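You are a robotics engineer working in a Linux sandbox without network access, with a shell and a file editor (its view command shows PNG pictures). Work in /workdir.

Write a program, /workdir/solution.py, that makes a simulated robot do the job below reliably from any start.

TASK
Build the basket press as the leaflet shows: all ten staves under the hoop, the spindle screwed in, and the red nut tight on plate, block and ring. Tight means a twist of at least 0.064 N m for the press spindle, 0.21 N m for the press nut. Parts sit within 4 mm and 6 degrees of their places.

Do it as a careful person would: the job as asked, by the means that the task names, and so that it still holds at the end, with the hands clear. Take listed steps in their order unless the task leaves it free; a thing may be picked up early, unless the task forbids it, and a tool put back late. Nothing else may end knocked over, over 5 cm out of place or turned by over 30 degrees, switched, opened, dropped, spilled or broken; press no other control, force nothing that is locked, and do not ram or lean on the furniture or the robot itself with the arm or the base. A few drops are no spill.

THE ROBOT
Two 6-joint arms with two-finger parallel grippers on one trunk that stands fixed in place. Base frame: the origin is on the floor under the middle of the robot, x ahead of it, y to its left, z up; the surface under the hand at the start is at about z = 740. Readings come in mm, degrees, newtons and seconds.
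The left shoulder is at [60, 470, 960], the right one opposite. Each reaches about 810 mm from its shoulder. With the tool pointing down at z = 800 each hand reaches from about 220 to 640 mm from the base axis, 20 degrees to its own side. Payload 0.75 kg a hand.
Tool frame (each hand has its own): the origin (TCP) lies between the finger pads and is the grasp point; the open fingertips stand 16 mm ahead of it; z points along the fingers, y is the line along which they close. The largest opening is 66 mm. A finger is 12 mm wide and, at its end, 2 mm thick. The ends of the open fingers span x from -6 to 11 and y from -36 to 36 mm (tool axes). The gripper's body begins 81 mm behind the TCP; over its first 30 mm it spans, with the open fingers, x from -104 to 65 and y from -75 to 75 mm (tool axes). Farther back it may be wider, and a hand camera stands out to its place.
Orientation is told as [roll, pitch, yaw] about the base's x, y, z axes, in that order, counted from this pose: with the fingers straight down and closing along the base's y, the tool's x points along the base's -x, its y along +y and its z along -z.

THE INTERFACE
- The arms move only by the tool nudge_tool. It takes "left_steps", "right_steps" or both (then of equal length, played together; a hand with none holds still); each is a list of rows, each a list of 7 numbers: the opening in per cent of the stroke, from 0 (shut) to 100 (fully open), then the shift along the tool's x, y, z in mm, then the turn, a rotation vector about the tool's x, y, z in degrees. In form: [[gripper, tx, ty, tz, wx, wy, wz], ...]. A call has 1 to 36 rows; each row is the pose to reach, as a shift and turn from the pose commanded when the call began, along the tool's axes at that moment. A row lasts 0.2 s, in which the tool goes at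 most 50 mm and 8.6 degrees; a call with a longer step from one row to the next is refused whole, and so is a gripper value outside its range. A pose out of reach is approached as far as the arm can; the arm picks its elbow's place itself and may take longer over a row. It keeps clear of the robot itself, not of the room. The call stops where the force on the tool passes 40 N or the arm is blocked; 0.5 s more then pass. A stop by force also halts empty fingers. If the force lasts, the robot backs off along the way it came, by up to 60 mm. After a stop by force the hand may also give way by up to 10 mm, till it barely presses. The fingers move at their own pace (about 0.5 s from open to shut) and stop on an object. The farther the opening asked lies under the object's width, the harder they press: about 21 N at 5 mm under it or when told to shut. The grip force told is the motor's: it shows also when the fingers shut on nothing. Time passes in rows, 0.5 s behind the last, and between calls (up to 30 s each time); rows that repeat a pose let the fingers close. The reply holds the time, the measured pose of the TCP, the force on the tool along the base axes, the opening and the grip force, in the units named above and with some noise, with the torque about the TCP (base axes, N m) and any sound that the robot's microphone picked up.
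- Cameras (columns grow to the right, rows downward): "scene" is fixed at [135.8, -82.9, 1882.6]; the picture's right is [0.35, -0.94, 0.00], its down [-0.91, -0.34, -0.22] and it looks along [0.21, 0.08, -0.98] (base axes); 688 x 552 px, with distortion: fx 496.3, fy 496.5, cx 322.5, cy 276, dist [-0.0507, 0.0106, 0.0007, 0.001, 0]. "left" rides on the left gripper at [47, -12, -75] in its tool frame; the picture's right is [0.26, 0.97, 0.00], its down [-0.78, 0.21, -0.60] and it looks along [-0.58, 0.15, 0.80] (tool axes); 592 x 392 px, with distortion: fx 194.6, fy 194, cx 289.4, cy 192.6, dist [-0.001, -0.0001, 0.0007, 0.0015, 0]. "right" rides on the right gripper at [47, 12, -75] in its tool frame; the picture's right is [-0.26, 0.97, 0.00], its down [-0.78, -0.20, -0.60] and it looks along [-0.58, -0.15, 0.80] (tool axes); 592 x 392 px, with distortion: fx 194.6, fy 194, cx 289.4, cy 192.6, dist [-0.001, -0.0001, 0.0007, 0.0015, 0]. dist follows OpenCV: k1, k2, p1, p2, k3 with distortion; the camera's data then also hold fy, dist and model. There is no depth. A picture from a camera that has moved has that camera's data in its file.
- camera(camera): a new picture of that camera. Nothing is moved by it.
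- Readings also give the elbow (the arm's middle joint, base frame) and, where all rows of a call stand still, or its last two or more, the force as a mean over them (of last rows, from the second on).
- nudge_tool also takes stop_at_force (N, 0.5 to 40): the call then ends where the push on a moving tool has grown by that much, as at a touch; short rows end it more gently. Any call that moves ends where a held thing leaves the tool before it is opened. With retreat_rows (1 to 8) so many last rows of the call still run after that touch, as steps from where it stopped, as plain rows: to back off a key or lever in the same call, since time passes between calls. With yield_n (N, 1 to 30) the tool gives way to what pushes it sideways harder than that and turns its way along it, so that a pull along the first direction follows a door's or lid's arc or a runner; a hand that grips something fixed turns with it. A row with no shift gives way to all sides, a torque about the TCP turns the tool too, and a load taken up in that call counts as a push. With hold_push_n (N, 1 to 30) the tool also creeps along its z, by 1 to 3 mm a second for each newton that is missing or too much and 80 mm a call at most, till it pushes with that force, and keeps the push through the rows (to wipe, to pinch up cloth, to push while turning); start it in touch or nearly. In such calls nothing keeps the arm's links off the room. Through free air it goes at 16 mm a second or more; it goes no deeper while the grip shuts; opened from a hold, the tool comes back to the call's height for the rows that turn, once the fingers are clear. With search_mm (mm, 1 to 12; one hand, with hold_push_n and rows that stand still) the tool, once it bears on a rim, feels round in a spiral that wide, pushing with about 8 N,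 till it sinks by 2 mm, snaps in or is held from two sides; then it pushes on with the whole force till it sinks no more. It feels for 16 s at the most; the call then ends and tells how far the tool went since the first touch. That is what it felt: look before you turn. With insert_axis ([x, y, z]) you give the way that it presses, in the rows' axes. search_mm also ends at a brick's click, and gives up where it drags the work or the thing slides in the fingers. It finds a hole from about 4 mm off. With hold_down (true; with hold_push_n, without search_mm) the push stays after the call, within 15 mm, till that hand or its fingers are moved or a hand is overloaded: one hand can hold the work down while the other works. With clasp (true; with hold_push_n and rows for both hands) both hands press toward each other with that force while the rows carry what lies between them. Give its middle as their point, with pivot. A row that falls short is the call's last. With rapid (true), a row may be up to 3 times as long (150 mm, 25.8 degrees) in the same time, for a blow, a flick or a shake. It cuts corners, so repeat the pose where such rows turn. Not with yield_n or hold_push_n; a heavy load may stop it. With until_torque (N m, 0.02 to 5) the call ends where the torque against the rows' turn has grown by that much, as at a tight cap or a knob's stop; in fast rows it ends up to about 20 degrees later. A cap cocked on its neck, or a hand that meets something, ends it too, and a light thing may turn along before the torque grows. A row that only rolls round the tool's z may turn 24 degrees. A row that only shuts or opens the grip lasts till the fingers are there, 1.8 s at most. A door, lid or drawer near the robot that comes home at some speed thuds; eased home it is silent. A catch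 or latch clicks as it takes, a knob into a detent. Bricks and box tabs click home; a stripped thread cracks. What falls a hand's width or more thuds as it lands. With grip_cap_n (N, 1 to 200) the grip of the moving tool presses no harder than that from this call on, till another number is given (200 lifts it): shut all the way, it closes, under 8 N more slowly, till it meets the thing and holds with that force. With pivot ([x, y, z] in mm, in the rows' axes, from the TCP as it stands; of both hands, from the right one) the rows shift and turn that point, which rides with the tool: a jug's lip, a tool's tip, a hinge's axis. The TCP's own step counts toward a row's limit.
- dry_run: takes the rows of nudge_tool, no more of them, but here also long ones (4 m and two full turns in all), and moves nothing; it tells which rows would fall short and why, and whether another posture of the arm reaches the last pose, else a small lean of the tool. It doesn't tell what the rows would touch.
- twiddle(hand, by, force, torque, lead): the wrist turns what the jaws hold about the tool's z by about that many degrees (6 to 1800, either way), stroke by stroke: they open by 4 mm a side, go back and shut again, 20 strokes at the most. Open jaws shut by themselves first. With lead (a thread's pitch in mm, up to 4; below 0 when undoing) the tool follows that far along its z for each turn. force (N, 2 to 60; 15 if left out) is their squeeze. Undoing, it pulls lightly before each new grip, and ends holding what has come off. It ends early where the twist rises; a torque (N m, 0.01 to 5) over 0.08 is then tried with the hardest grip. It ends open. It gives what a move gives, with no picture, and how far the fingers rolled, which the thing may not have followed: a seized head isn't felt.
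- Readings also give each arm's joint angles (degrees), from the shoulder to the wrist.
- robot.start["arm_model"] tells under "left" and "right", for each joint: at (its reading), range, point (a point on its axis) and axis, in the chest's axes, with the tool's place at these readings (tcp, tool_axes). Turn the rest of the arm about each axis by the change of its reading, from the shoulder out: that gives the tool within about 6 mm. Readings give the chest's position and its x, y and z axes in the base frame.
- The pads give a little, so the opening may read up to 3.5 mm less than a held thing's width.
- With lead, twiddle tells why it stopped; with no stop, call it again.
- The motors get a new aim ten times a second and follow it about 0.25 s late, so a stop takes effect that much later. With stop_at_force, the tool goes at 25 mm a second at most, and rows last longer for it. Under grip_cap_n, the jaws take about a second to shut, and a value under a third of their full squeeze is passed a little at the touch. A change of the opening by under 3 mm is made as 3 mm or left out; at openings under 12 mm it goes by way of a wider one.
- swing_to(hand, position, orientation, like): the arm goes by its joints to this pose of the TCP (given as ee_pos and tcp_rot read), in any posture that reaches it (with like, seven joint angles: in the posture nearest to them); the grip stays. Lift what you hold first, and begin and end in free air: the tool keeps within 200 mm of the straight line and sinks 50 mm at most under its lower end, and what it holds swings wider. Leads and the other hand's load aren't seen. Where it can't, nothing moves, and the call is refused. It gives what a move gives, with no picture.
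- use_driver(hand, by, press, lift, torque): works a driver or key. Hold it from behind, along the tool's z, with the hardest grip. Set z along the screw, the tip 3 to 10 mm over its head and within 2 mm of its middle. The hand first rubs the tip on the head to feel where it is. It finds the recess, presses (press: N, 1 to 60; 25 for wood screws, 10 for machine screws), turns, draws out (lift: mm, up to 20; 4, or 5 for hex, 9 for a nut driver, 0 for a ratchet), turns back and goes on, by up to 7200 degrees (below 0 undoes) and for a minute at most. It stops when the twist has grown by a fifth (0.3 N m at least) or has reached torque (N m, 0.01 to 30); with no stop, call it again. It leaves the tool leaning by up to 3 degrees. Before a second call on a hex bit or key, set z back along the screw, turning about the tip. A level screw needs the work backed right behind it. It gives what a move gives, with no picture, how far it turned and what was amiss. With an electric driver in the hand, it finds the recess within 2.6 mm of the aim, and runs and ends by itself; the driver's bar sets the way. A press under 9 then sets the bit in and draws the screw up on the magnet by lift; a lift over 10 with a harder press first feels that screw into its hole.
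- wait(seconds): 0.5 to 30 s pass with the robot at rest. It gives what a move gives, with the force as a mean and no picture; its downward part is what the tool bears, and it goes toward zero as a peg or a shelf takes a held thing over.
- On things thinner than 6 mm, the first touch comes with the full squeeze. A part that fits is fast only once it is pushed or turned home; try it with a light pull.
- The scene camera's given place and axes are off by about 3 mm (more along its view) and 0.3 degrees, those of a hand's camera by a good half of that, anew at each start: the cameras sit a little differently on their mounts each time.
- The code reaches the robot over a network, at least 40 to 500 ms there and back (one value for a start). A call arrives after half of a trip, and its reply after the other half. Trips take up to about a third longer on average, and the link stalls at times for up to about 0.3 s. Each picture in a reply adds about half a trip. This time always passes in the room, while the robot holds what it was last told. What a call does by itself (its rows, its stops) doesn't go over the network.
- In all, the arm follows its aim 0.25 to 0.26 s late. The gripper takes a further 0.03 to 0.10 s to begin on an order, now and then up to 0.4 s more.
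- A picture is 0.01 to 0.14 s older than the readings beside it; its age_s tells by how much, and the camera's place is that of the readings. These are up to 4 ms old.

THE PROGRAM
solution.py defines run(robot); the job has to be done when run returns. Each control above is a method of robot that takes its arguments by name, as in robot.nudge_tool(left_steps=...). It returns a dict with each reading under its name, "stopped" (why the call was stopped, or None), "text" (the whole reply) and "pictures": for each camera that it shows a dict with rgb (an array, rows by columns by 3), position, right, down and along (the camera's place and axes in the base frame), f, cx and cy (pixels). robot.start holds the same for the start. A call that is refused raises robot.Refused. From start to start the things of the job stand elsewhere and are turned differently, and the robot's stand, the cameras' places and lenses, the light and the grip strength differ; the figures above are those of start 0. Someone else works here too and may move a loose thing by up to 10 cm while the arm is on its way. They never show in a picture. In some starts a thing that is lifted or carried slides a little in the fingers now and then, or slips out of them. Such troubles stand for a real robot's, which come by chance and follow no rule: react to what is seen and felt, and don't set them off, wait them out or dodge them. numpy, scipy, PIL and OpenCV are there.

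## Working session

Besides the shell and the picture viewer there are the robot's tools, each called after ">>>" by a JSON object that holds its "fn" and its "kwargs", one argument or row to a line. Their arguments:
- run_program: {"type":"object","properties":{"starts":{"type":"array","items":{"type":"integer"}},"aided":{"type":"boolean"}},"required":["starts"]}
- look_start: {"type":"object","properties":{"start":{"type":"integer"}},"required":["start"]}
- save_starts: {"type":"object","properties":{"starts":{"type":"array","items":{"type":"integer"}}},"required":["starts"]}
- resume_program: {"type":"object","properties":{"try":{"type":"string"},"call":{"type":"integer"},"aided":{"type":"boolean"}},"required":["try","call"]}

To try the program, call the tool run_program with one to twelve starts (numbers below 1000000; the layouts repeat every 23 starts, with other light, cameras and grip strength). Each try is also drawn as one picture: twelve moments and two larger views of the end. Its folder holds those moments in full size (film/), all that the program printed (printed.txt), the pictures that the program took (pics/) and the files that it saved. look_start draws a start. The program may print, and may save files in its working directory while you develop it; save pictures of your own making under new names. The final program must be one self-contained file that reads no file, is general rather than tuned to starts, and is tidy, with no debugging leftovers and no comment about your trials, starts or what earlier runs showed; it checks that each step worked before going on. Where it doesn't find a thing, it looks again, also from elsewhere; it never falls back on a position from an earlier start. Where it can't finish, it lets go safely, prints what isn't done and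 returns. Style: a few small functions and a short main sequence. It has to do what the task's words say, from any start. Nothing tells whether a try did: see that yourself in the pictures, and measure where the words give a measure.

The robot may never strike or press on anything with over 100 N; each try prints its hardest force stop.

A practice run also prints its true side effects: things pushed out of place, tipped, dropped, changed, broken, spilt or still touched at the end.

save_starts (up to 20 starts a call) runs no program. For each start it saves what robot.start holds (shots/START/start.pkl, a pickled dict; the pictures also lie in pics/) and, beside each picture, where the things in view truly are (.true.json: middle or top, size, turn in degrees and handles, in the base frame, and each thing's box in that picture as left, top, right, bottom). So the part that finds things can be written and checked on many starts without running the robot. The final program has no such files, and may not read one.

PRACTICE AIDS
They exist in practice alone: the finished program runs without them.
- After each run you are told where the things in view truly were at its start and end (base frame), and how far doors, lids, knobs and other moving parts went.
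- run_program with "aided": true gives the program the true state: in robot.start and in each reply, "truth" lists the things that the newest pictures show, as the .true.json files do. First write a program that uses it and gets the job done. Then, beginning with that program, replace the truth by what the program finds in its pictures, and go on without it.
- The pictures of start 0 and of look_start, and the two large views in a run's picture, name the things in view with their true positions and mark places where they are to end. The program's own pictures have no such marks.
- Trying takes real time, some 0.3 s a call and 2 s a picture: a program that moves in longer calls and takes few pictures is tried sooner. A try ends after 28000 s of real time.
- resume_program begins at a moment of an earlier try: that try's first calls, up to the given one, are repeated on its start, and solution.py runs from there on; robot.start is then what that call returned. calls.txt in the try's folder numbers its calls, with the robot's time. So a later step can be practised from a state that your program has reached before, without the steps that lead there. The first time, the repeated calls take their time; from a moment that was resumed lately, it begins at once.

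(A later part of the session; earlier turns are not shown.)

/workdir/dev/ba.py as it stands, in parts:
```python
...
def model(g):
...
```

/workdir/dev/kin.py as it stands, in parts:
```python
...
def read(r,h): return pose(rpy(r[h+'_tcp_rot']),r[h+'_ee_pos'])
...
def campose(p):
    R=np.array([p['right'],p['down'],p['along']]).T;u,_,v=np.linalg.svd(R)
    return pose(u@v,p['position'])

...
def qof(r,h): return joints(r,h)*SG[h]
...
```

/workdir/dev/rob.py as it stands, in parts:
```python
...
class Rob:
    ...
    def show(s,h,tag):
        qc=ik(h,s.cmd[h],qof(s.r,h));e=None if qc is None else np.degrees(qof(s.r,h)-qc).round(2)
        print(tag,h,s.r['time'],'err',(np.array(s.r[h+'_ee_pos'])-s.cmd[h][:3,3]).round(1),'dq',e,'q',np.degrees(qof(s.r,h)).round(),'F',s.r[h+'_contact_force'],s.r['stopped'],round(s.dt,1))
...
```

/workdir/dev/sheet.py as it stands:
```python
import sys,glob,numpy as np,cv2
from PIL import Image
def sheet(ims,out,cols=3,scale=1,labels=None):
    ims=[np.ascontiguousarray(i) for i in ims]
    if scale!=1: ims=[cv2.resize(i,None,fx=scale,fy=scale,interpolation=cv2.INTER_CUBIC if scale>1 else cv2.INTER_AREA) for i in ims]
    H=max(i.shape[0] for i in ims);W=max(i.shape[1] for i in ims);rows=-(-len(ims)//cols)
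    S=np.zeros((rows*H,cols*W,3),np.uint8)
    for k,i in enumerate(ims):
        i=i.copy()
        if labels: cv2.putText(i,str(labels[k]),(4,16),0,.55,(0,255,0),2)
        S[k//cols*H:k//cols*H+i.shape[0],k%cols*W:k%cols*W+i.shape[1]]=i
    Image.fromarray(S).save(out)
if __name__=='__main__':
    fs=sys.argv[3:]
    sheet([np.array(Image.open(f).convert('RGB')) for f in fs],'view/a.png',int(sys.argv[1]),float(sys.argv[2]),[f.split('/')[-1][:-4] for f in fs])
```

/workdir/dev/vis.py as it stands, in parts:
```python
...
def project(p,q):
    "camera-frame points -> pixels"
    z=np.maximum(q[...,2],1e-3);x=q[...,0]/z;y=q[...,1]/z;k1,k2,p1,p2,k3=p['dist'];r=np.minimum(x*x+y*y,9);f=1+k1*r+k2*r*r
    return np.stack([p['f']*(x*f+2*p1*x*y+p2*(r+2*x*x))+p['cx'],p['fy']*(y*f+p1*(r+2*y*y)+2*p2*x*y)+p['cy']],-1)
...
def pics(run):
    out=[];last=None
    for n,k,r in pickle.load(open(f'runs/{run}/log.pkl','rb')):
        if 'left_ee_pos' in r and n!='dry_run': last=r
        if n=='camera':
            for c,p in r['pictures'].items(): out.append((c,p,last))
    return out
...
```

View /workdir/view/a1.png

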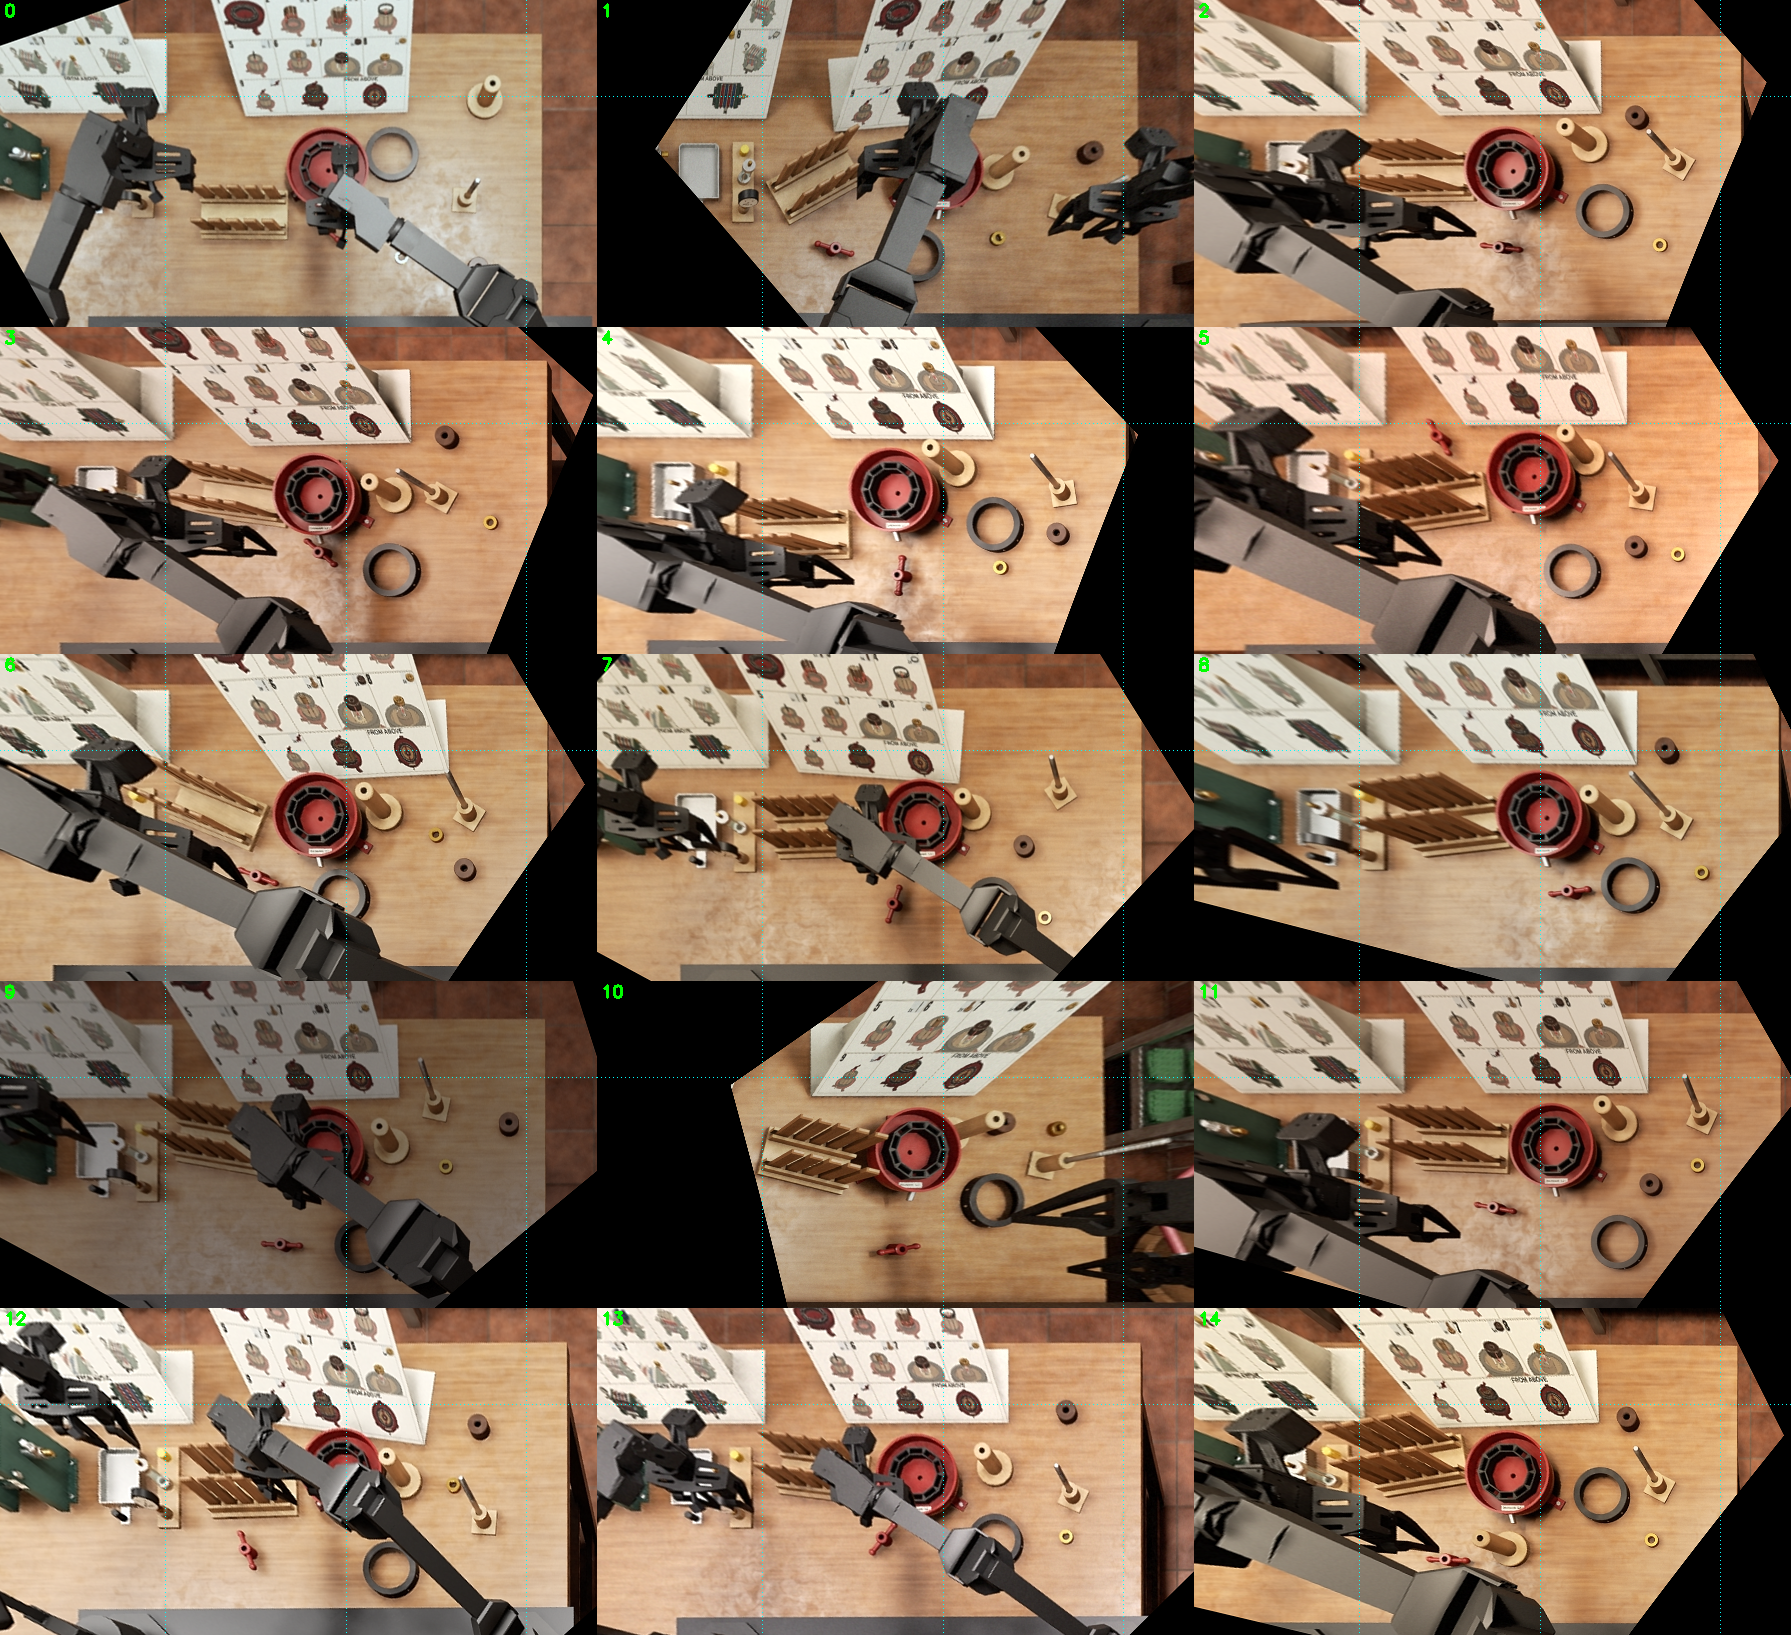

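View /workdir/view/a.png

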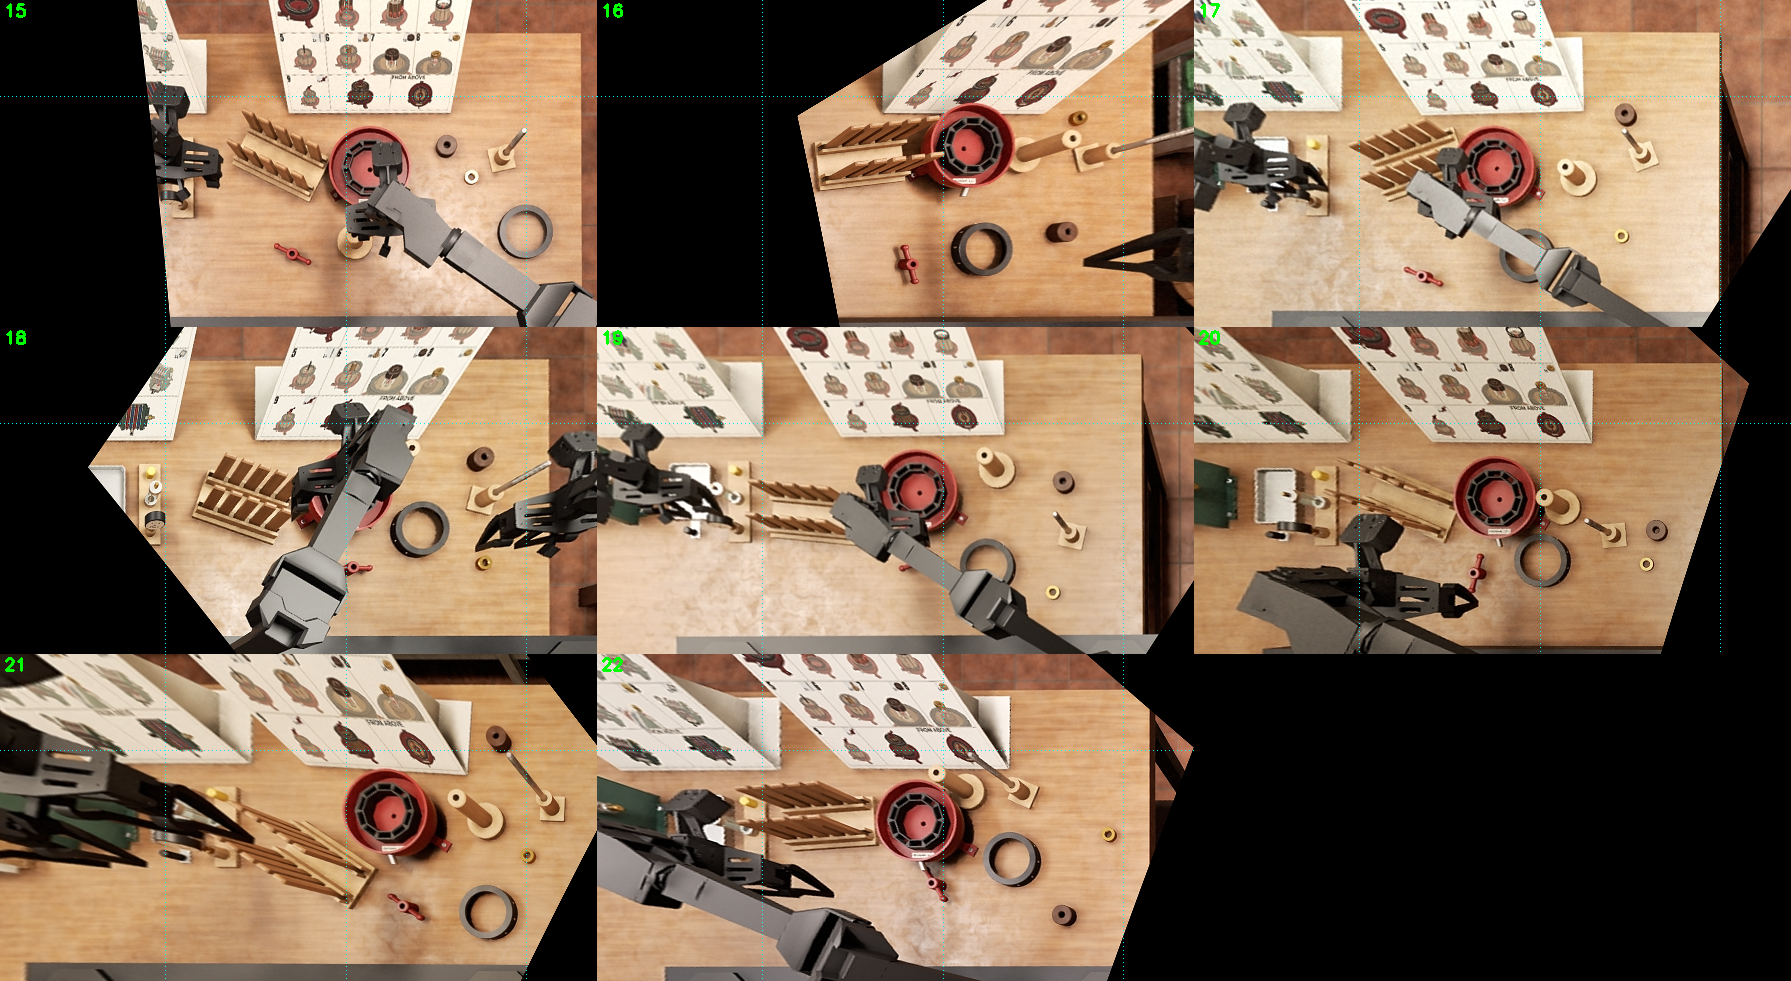

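```bash
mkdir -p /workdir/src && cd /workdir && cat > src/a_geometry.py <<'E'
"""Builds the basket press: ten staves, hoop, spindle, plate, block, ring and nut.

Every part has a small solid model. A Kalman filter fits the models' edges to the
pictures and so learns both where things are and how each arm errs. A planner picks
hand, grip and path against the same models. Units: mm, radians, newtons.
"""
from functools import lru_cache
from itertools import product

import cv2
import numpy as np
from numpy import cos, pi, radians, sin
from numpy.linalg import norm
from scipy.spatial import ConvexHull
from scipy.spatial.transform import Rotation

# ---------------------------------------------------------------- poses and kinematics

UP = np.array([0, 0, 1.])
DOWNWARD = np.diag([-1., 1, -1])
SHOULDER = {'left': np.array([60., 470, 960]), 'right': np.array([60., -470, 960])}
JOINT_SIGN = {'left': np.array([-1., 1, 1, -1, 1, -1]), 'right': np.ones(6)}
JOINT_AXIS = [2, 1, 1, 2, 1, 2]
JOINT_OFFSET = [(0, 0, 0), (0, 0, 0), (59.55, 0, 300), (0, 0, 200), (0, 0, 100), (0, 0, 105)]
JOINT_LOW, JOINT_HIGH = radians([-170, -100, 17, -168, -100, -168]), radians([170, 69, 170, 168, 122, 168])
HAND_LENGTH = 199.75


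def rot(axis, angle):
    c, s = cos(angle), sin(angle)
    return np.array([[[1, 0, 0], [0, c, -s], [0, s, c]], [[c, 0, s], [0, 1, 0], [-s, 0, c]],
                     [[c, -s, 0], [s, c, 0], [0, 0, 1]]][axis], float)


def pose(R=None, p=(0, 0, 0)):
    T = np.eye(4)
    T[:3, 3] = p
    if R is not None:
        T[:3, :3] = R
    return T


def flat(x, y, z, yaw=0.):
    return pose(rot(2, yaw), (x, y, z))


def twist(x):
    return pose(cv2.Rodrigues(np.array(x[3:], float))[0], x[:3])


def inv(T):
    return pose(T[:3, :3].T, -T[:3, :3].T @ T[:3, 3])


def tf(T, points):
    return np.asarray(points) @ T[:3, :3].T + T[:3, 3]


def shifted(T, by):
    return pose(T[:3, :3], T[:3, 3] + by)


def rotvec(R):
    return Rotation.from_matrix(R).as_rotvec()


def heading(v):
    return np.arctan2(v[1], v[0])


def blend(A, B, s):
    turn = twist(np.r_[0, 0, 0, s * rotvec(A[:3, :3].T @ B[:3, :3])])
    return shifted(A @ turn, s * (B[:3, 3] - A[:3, 3]))


def leaning(azimuth, tilt, roll=0.):
    """Tool axes for fingers that lean by tilt from straight down toward azimuth."""
    return rot(2, azimuth) @ rot(1, -tilt) @ DOWNWARD @ rot(2, roll)


def frames(side, q):
    """The six joint frames and, last, the tool frame."""
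    out = [pose(p=SHOULDER[side])]
    for axis, offset, angle in zip(JOINT_AXIS, JOINT_OFFSET, q):
        out.append(out[-1] @ pose(rot(axis, angle), offset))
    return out[1:] + [out[-1] @ pose(p=(0, 0, HAND_LENGTH - 105))]


def fk(side, q):
    return frames(side, q)[-1]


def jacobian(side, q, point=None):
    chain = frames(side, q)
    point = chain[-1][:3, 3] if point is None else point
    axes = np.array([f[:3, a] for f, a in zip(chain, JOINT_AXIS)])
    return np.c_[np.cross(axes, point - np.array([f[:3, 3] for f in chain[:6]])), axes].T


def ik(side, T, near=None):
    """Joint angles for a tool pose (the wrist posture closest to near), or None."""
    wrist = T[:3, 3] - HAND_LENGTH * T[:3, 2] - SHOULDER[side]
    upper, kink = norm(JOINT_OFFSET[2]), np.arctan2(JOINT_OFFSET[2][0], 300)
    c = (wrist @ wrist - upper ** 2 - 300 ** 2) / (600 * upper)
    if abs(c) > 1:
        return None
    bend = np.arccos(c)
    lift = np.arctan2(norm(wrist[:2]), wrist[2]) - np.arctan2(300 * sin(bend), upper + 300 * c) - kink
    M = (rot(2, heading(wrist)) @ rot(1, lift + bend + kink)).T @ T[:3, :3]
    found = [np.array([heading(wrist), lift, bend + kink, heading(s * M[:, 2]), s * np.arccos(np.clip(M[2, 2], -1, 1)),
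                       np.arctan2(s * M[2, 1], -s * M[2, 0])]) for s in (1, -1)]
    found = [q for q in found if (q > JOINT_LOW).all() and (q < JOINT_HIGH).all()]
    return min(found, key=lambda q: abs(q[3]) if near is None else abs(q - near).sum(), default=None)


def gravity_load(side, q):
    """The torque of the arm's weight on each joint, in units of hand weight times metres."""
    chain = frames(side, q)
    load = np.zeros(6)
    for joints, centre, mass in ((2, chain[2][:3, 3], .87), (4, chain[4][:3, 3], 1.73), (6, tf(chain[5], (-21, 0, 0)), 1)):
        for j in range(joints):
            lever, axis = centre - chain[j][:3, 3], chain[j][:3, JOINT_AXIS[j]]
            load[j] += mass * (lever[0] * axis[1] - lever[1] * axis[0]) / 1000
    return load


# ---------------------------------------------------------------- solids

def line_points(a, b, spacing):
    return np.linspace(a, b, int(norm(np.subtract(b, a)) / spacing) + 2)


def circle_points(radius, z, n):
    a = np.linspace(0, 2 * pi, n + 1)
    return np.c_[radius * cos(a), radius * sin(a), np.full(n + 1, z)]


class Hull:
    """A convex solid. Its edges are polylines that may show in a picture."""

    def __init__(self, corners, edges=()):
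        hull = ConvexHull(corners)
        self.planes, self.lines = np.unique(hull.equations.round(5), axis=0), list(edges)
        ends = [hull.points[np.intersect1d(hull.simplices[i], hull.simplices[j])]
                for i, around in enumerate(hull.neighbors) for j in around
                if i < j and hull.equations[i, :3] @ hull.equations[j, :3] < .9999]
        self.cloud = np.vstack([line_points(a, b, 5) for a, b in ends])

    def distance(self, points):
        return (points @ self.planes[:, :3].T + self.planes[:, 3]).max(1)

    def hides(self, eye, points, pad):
        rate = (points - eye) @ self.planes[:, :3].T + 1e-9
        t = (pad - self.planes[:, :3] @ eye - self.planes[:, 3]) / rate
        return np.where(rate < 0, t, 0).max(1).clip(0) < np.where(rate > 0, t, 1).min(1).clip(None, 1)

    def edges(self, eye):
        return self.lines


def box(xs, ys, zs, bevel=None, T=np.eye(4)):
    """A box; with a bevel given, its edges are looked for in pictures, that far inside."""
    edges = []
    if bevel is not None:
        inner = tf(T, list(product(*[(a + bevel, b - bevel) for a, b in (xs, ys, zs)])))
        edges = [inner[[i, i + step]] for step in (1, 2, 4) for i in range(8) if not i & step]
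    return Hull(tf(T, list(product(xs, ys, zs))), edges)


class Tube:
    """A cylinder along the z of T, with a bore. Rims are its circles (radius, z) that show."""

    def __init__(self, radius, bottom, top, bore=0., rims=None, sides=True, T=np.eye(4)):
        self.radius, self.bottom, self.top, self.bore, self.sides = radius, bottom, top, bore, sides
        self.T, self.back = T, inv(T)
        radii = [radius, bore] if bore else [radius]
        self.rims = list(product(radii, (bottom, top))) if rims is None else rims
        levels = np.linspace(bottom, top, int((top - bottom) / 12) + 2)
        self.cloud = tf(T, np.vstack([circle_points(r, z, int(r) + 6) for r in radii for z in levels]))

    def distance(self, points):
        x, y, z = tf(self.back, points).T
        r = np.hypot(x, y)
        return np.max([r - self.radius, (self.bore or -1e3) - r, z - self.top, self.bottom - z], axis=0)

    def hides(self, eye, points, pad):
        eye = tf(self.back, eye)
        d = tf(self.back, points) - eye + 1e-9
        a, b = (d[:, :2] ** 2).sum(1), d[:, :2] @ eye[:2]
        root = np.sqrt((b * b - a * (eye[:2] @ eye[:2] - (self.radius + pad) ** 2)).clip(0))
        low, high = np.sort([(z - eye[2]) / d[:, 2] for z in (self.bottom - pad, self.top + pad)], axis=0)
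        t0, t1 = np.maximum(low, (-b - root) / a).clip(0), np.minimum(high, (-b + root) / a).clip(None, 1)
        widest = np.maximum(*[norm(eye[:2] + t[:, None] * d[:, :2], axis=1) for t in (t0, t1)])
        return (t0 < t1) & (widest > self.bore - pad)

    def edges(self, eye):
        eye = tf(self.back, eye)
        lines = [circle_points(r, z, 72) for r, z in self.rims]
        if self.sides and norm(eye[:2]) > self.radius:
            spread = np.arccos(self.radius / norm(eye[:2]))
            for a in heading(eye) + np.array([spread, -spread]):
                lines.append([(self.radius * cos(a), self.radius * sin(a), z) for z in (self.bottom, self.top)])
        return [tf(self.T, line) for line in lines]


class Body:
    """Solids that move as one."""

    def __init__(self, *solids):
        self.solids = solids
        self.cloud = np.vstack([s.cloud for s in solids])
        self.low, self.high = self.cloud.min(0), self.cloud.max(0)
        self.middle, self.radius = (self.low + self.high) / 2, norm(self.high - self.low) / 2

    def distance(self, points, limit):
        points = points[((points > self.low - limit) & (points < self.high + limit)).all(1)]
        return min(limit, *(s.distance(points).min() for s in self.solids)) if len(points) else limit


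def clearance(movers, obstacles, limit=12.):
    """The least gap, up to limit, between two lists of (body, pose)."""
    gap = limit
    for (a, A), (b, B) in product(movers, obstacles):
        if norm(tf(A, a.middle) - tf(B, b.middle)) < a.radius + b.radius + gap:
            T = inv(B) @ A
            gap = min(gap, b.distance(tf(T, a.cloud), limit), a.distance(tf(inv(T), b.cloud), limit))
    return gap
E
cat > src/b_models.py <<'E'
# ---------------------------------------------------------------- the parts (origin: middle of the foot)

TABLE = 740.
FLOOR, COLLAR = 42., 60.          # heights above the table of the base's floor and of its pocket mouths
POCKET_RADIUS = 56.6
POCKETS = [flat(0, 0, 0, radians(a)) @ flat(POCKET_RADIUS, 0, FLOOR, pi / 2) for a in range(0, 360, 36)]
SLOTS = [flat(x, y, 10) for y in (-40, 40) for x in (-84, -42, 0, 42, 84)]


def outline(xs, ys, z, T=np.eye(4)):
    corners = tf(T, [(xs[0], ys[0], z), (xs[1], ys[0], z), (xs[1], ys[1], z), (xs[0], ys[1], z)])
    return [corners[[i - 1, i]] for i in range(4)]


def base_body():
    marks = outline((-85.5, -72.1), (-27.9, 27.9), FLOOR)
    for pocket in POCKETS:
        marks += outline((-15.07, 15.07), (-6.45, 6.45), COLLAR - FLOOR, pocket)
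    return Body(Tube(92, 0, FLOOR, rims=[(5, FLOOR)], sides=False),
                Tube(100, 30, 58.5, 94.2, rims=[(100, 58.5), (94.2, 58.5)], sides=False),
                Tube(69, FLOOR, COLLAR, 47.5, rims=[], sides=False),
                Hull(list(product((-126, -90), (-8, 8), (20, 42))), marks))


def nut_body():
    along_x = pose(rot(1, pi / 2), (0, 0, 18))
    wings = [Tube(4.5, a, b, rims=[], T=along_x) for a, b in ((-40, -15), (15, 40))]
    balls = [Tube(7, a, b, rims=[], sides=False, T=along_x) for a, b in ((-53, -40), (40, 53))]
    return Body(Tube(15, 0, 26, 7), *wings, *balls)


BODIES = {
    'base': base_body(),
    'rack': Body(box((-115, 115), (-60, 60), (0, 10), 0), *[box((-110, 110), (y - 12, y + 12), (10, 30)) for y in (-40, 40)]),
    'stave': Body(box((-14, 14), (-5, 5), (0, 100), .4)),
    'hoop': Body(Tube(69, 0, 19, 65, rims=[(69, 0), (69, 19)]), Tube(69, 15, 19, 52, rims=[(52, 19)], sides=False)),
    'holder': Body(box((-30, 30), (-30, 30), (0, 6), 0), Tube(17, 6, 40, 7.5)),
    'spindle': Body(Tube(7, 9, 146), Tube(4, 0, 9)),
    'plate': Body(Tube(46, 0, 12), Tube(20, 12, 88, 8)),
    'block': Body(Tube(26, 0, 22, 8)),
    'ring': Body(Tube(18, 0, 10, 8)),
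    'nut': nut_body(),
}

# ---------------------------------------------------------------- the robot's shape

CAMERA = {side: pose(Rotation.from_matrix(np.array([[.26 * s, .97, 0], [-.78, .205 * s, -.6], [-.58, .15 * s, .8]]).T)
                     .as_matrix(), (47, -12 * s, -75)) for side, s in (('left', 1), ('right', -1))}
FINGER = np.array([(-1, 0, 16.5), (11, 0, 16.5), (-1, 2.5, 16.5), (11, 2.5, 16.5), (21, 2, -38), (21, 19, -38),
                   (-23, 2, -57), (-23, 26, -57), (24, 2, -57), (24, 26, -57)])
PALM = Body(box((-28, 28), (-78, 78), (-102, -69)), box((-109, -25), (-27, 27), (-135, -77)),
            box((25, 69), (-34, 34), (-108, -68)), box((-32, 32), (-40, 40), (-225, -100)))
FOREARM = Body(box((-32, 32), (-36, 36), (-20, 300)))
UPPER_ARM = Body(box((-35, 75), (-45, 45), (0, 330)))


@lru_cache(None)
def fingers(opening):
    knuckle = np.array(list(product((-25, 29), (2, 27), (-70, -48))))
    return Body(*[Hull((part + (0, opening / 2, 0)) * (1, s, 1)) for part in (FINGER, knuckle) for s in (1, -1)])


def arm_bodies(side, q, opening, tool=None):
    chain = frames(side, q)
    tool = chain[-1] if tool is None else tool
    return [(fingers(round(opening)), tool), (PALM, tool), (FOREARM, chain[2]), (UPPER_ARM, chain[1])]
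E
cat > dev/lib.py <<'E'
import glob,sys,pickle,json
for f in sorted(glob.glob('/workdir/src/*.py')): exec(compile(open(f).read(),f,'exec'),globals())
np.set_printoptions(suppress=True,linewidth=200,precision=2)
from sheet import sheet
def paint(rgb,polys,scale=3,box=None,gamma=.7,dots=None):
    im=((rgb/255.)**gamma*255).astype(np.uint8);x0,y0,x1,y1=box or (0,0,im.shape[1],im.shape[0])
    im=cv2.resize(im[y0:y1,x0:x1],None,fx=scale,fy=scale,interpolation=cv2.INTER_CUBIC)
    f=lambda uv:(((np.clip(uv,-3000,3000)-[x0,y0]+.5)*scale-.5)*16).astype(np.int32)
    for c,ls in polys:
        for uv in ls: cv2.polylines(im,[f(uv)],False,c,1,cv2.LINE_AA,4)
    for c,ps in dots or []:
        for p in f(np.array(ps).reshape(-1,2)): cv2.circle(im,(int(p[0]),int(p[1])),14,c,-1,cv2.LINE_AA,4)
    return im
E
cat > dev/g1.py <<'E'
from lib import *
import vis,kin
P=vis.pics('008_start0')
OFF={'left':radians([.26,0,-.15,-.25,2.23,.25]),'right':radians([.28,.13,-.4,.64,.69,-1.7])}
def cam(c,p,r):
    C=kin.campose(p)
    if c=='scene': return C
    q=kin.qof(r,c);return fk(c,q+OFF[c])@inv(fk(c,q))@C
if __name__=='__main__':
  ims=[]
  for i in (0,2,4,8):
    c,p,r=P[i];C=cam(c,p,r);q=kin.qof(r,'left')+OFF['left']
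    pts=np.vstack([tf(T,b.cloud) for b,T in arm_bodies('left',q,r['left_gripper_width'])[:3]])
    ims.append(paint(p['rgb'],[],4,(200,40,400,270),.45,[((0,255,0),vis.project(p,tf(inv(C),pts)))]))
  sheet(ims,'view/a.png',2)
  for c,p,r in P[:1]+P[10:11]: print(inv(kin.read(r,c))@kin.campose(p),CAMERA[c])
E
python3 dev/g1.py
```

```text
[[ -0.26  -0.78  -0.58  47.68]
 [  0.97  -0.21  -0.15  11.9 ]
 [ -0.    -0.6    0.8  -75.97]
 [  0.     0.     0.     1.  ]] [[ -0.26  -0.77  -0.58  47.  ]
 [  0.97  -0.21  -0.15  12.  ]
 [ -0.    -0.6    0.8  -75.  ]
 [  0.     0.     0.     1.  ]]
[[  0.25  -0.78  -0.58  47.59]
 [  0.97   0.2    0.15 -11.29]
 [ -0.    -0.6    0.8  -74.78]
 [  0.     0.     0.     1.  ]] [[  0.26  -0.77  -0.58  47.  ]
 [  0.97   0.21   0.15 -12.  ]
 [  0.    -0.6    0.8  -75.  ]
 [  0.     0.     0.     1.  ]]
```

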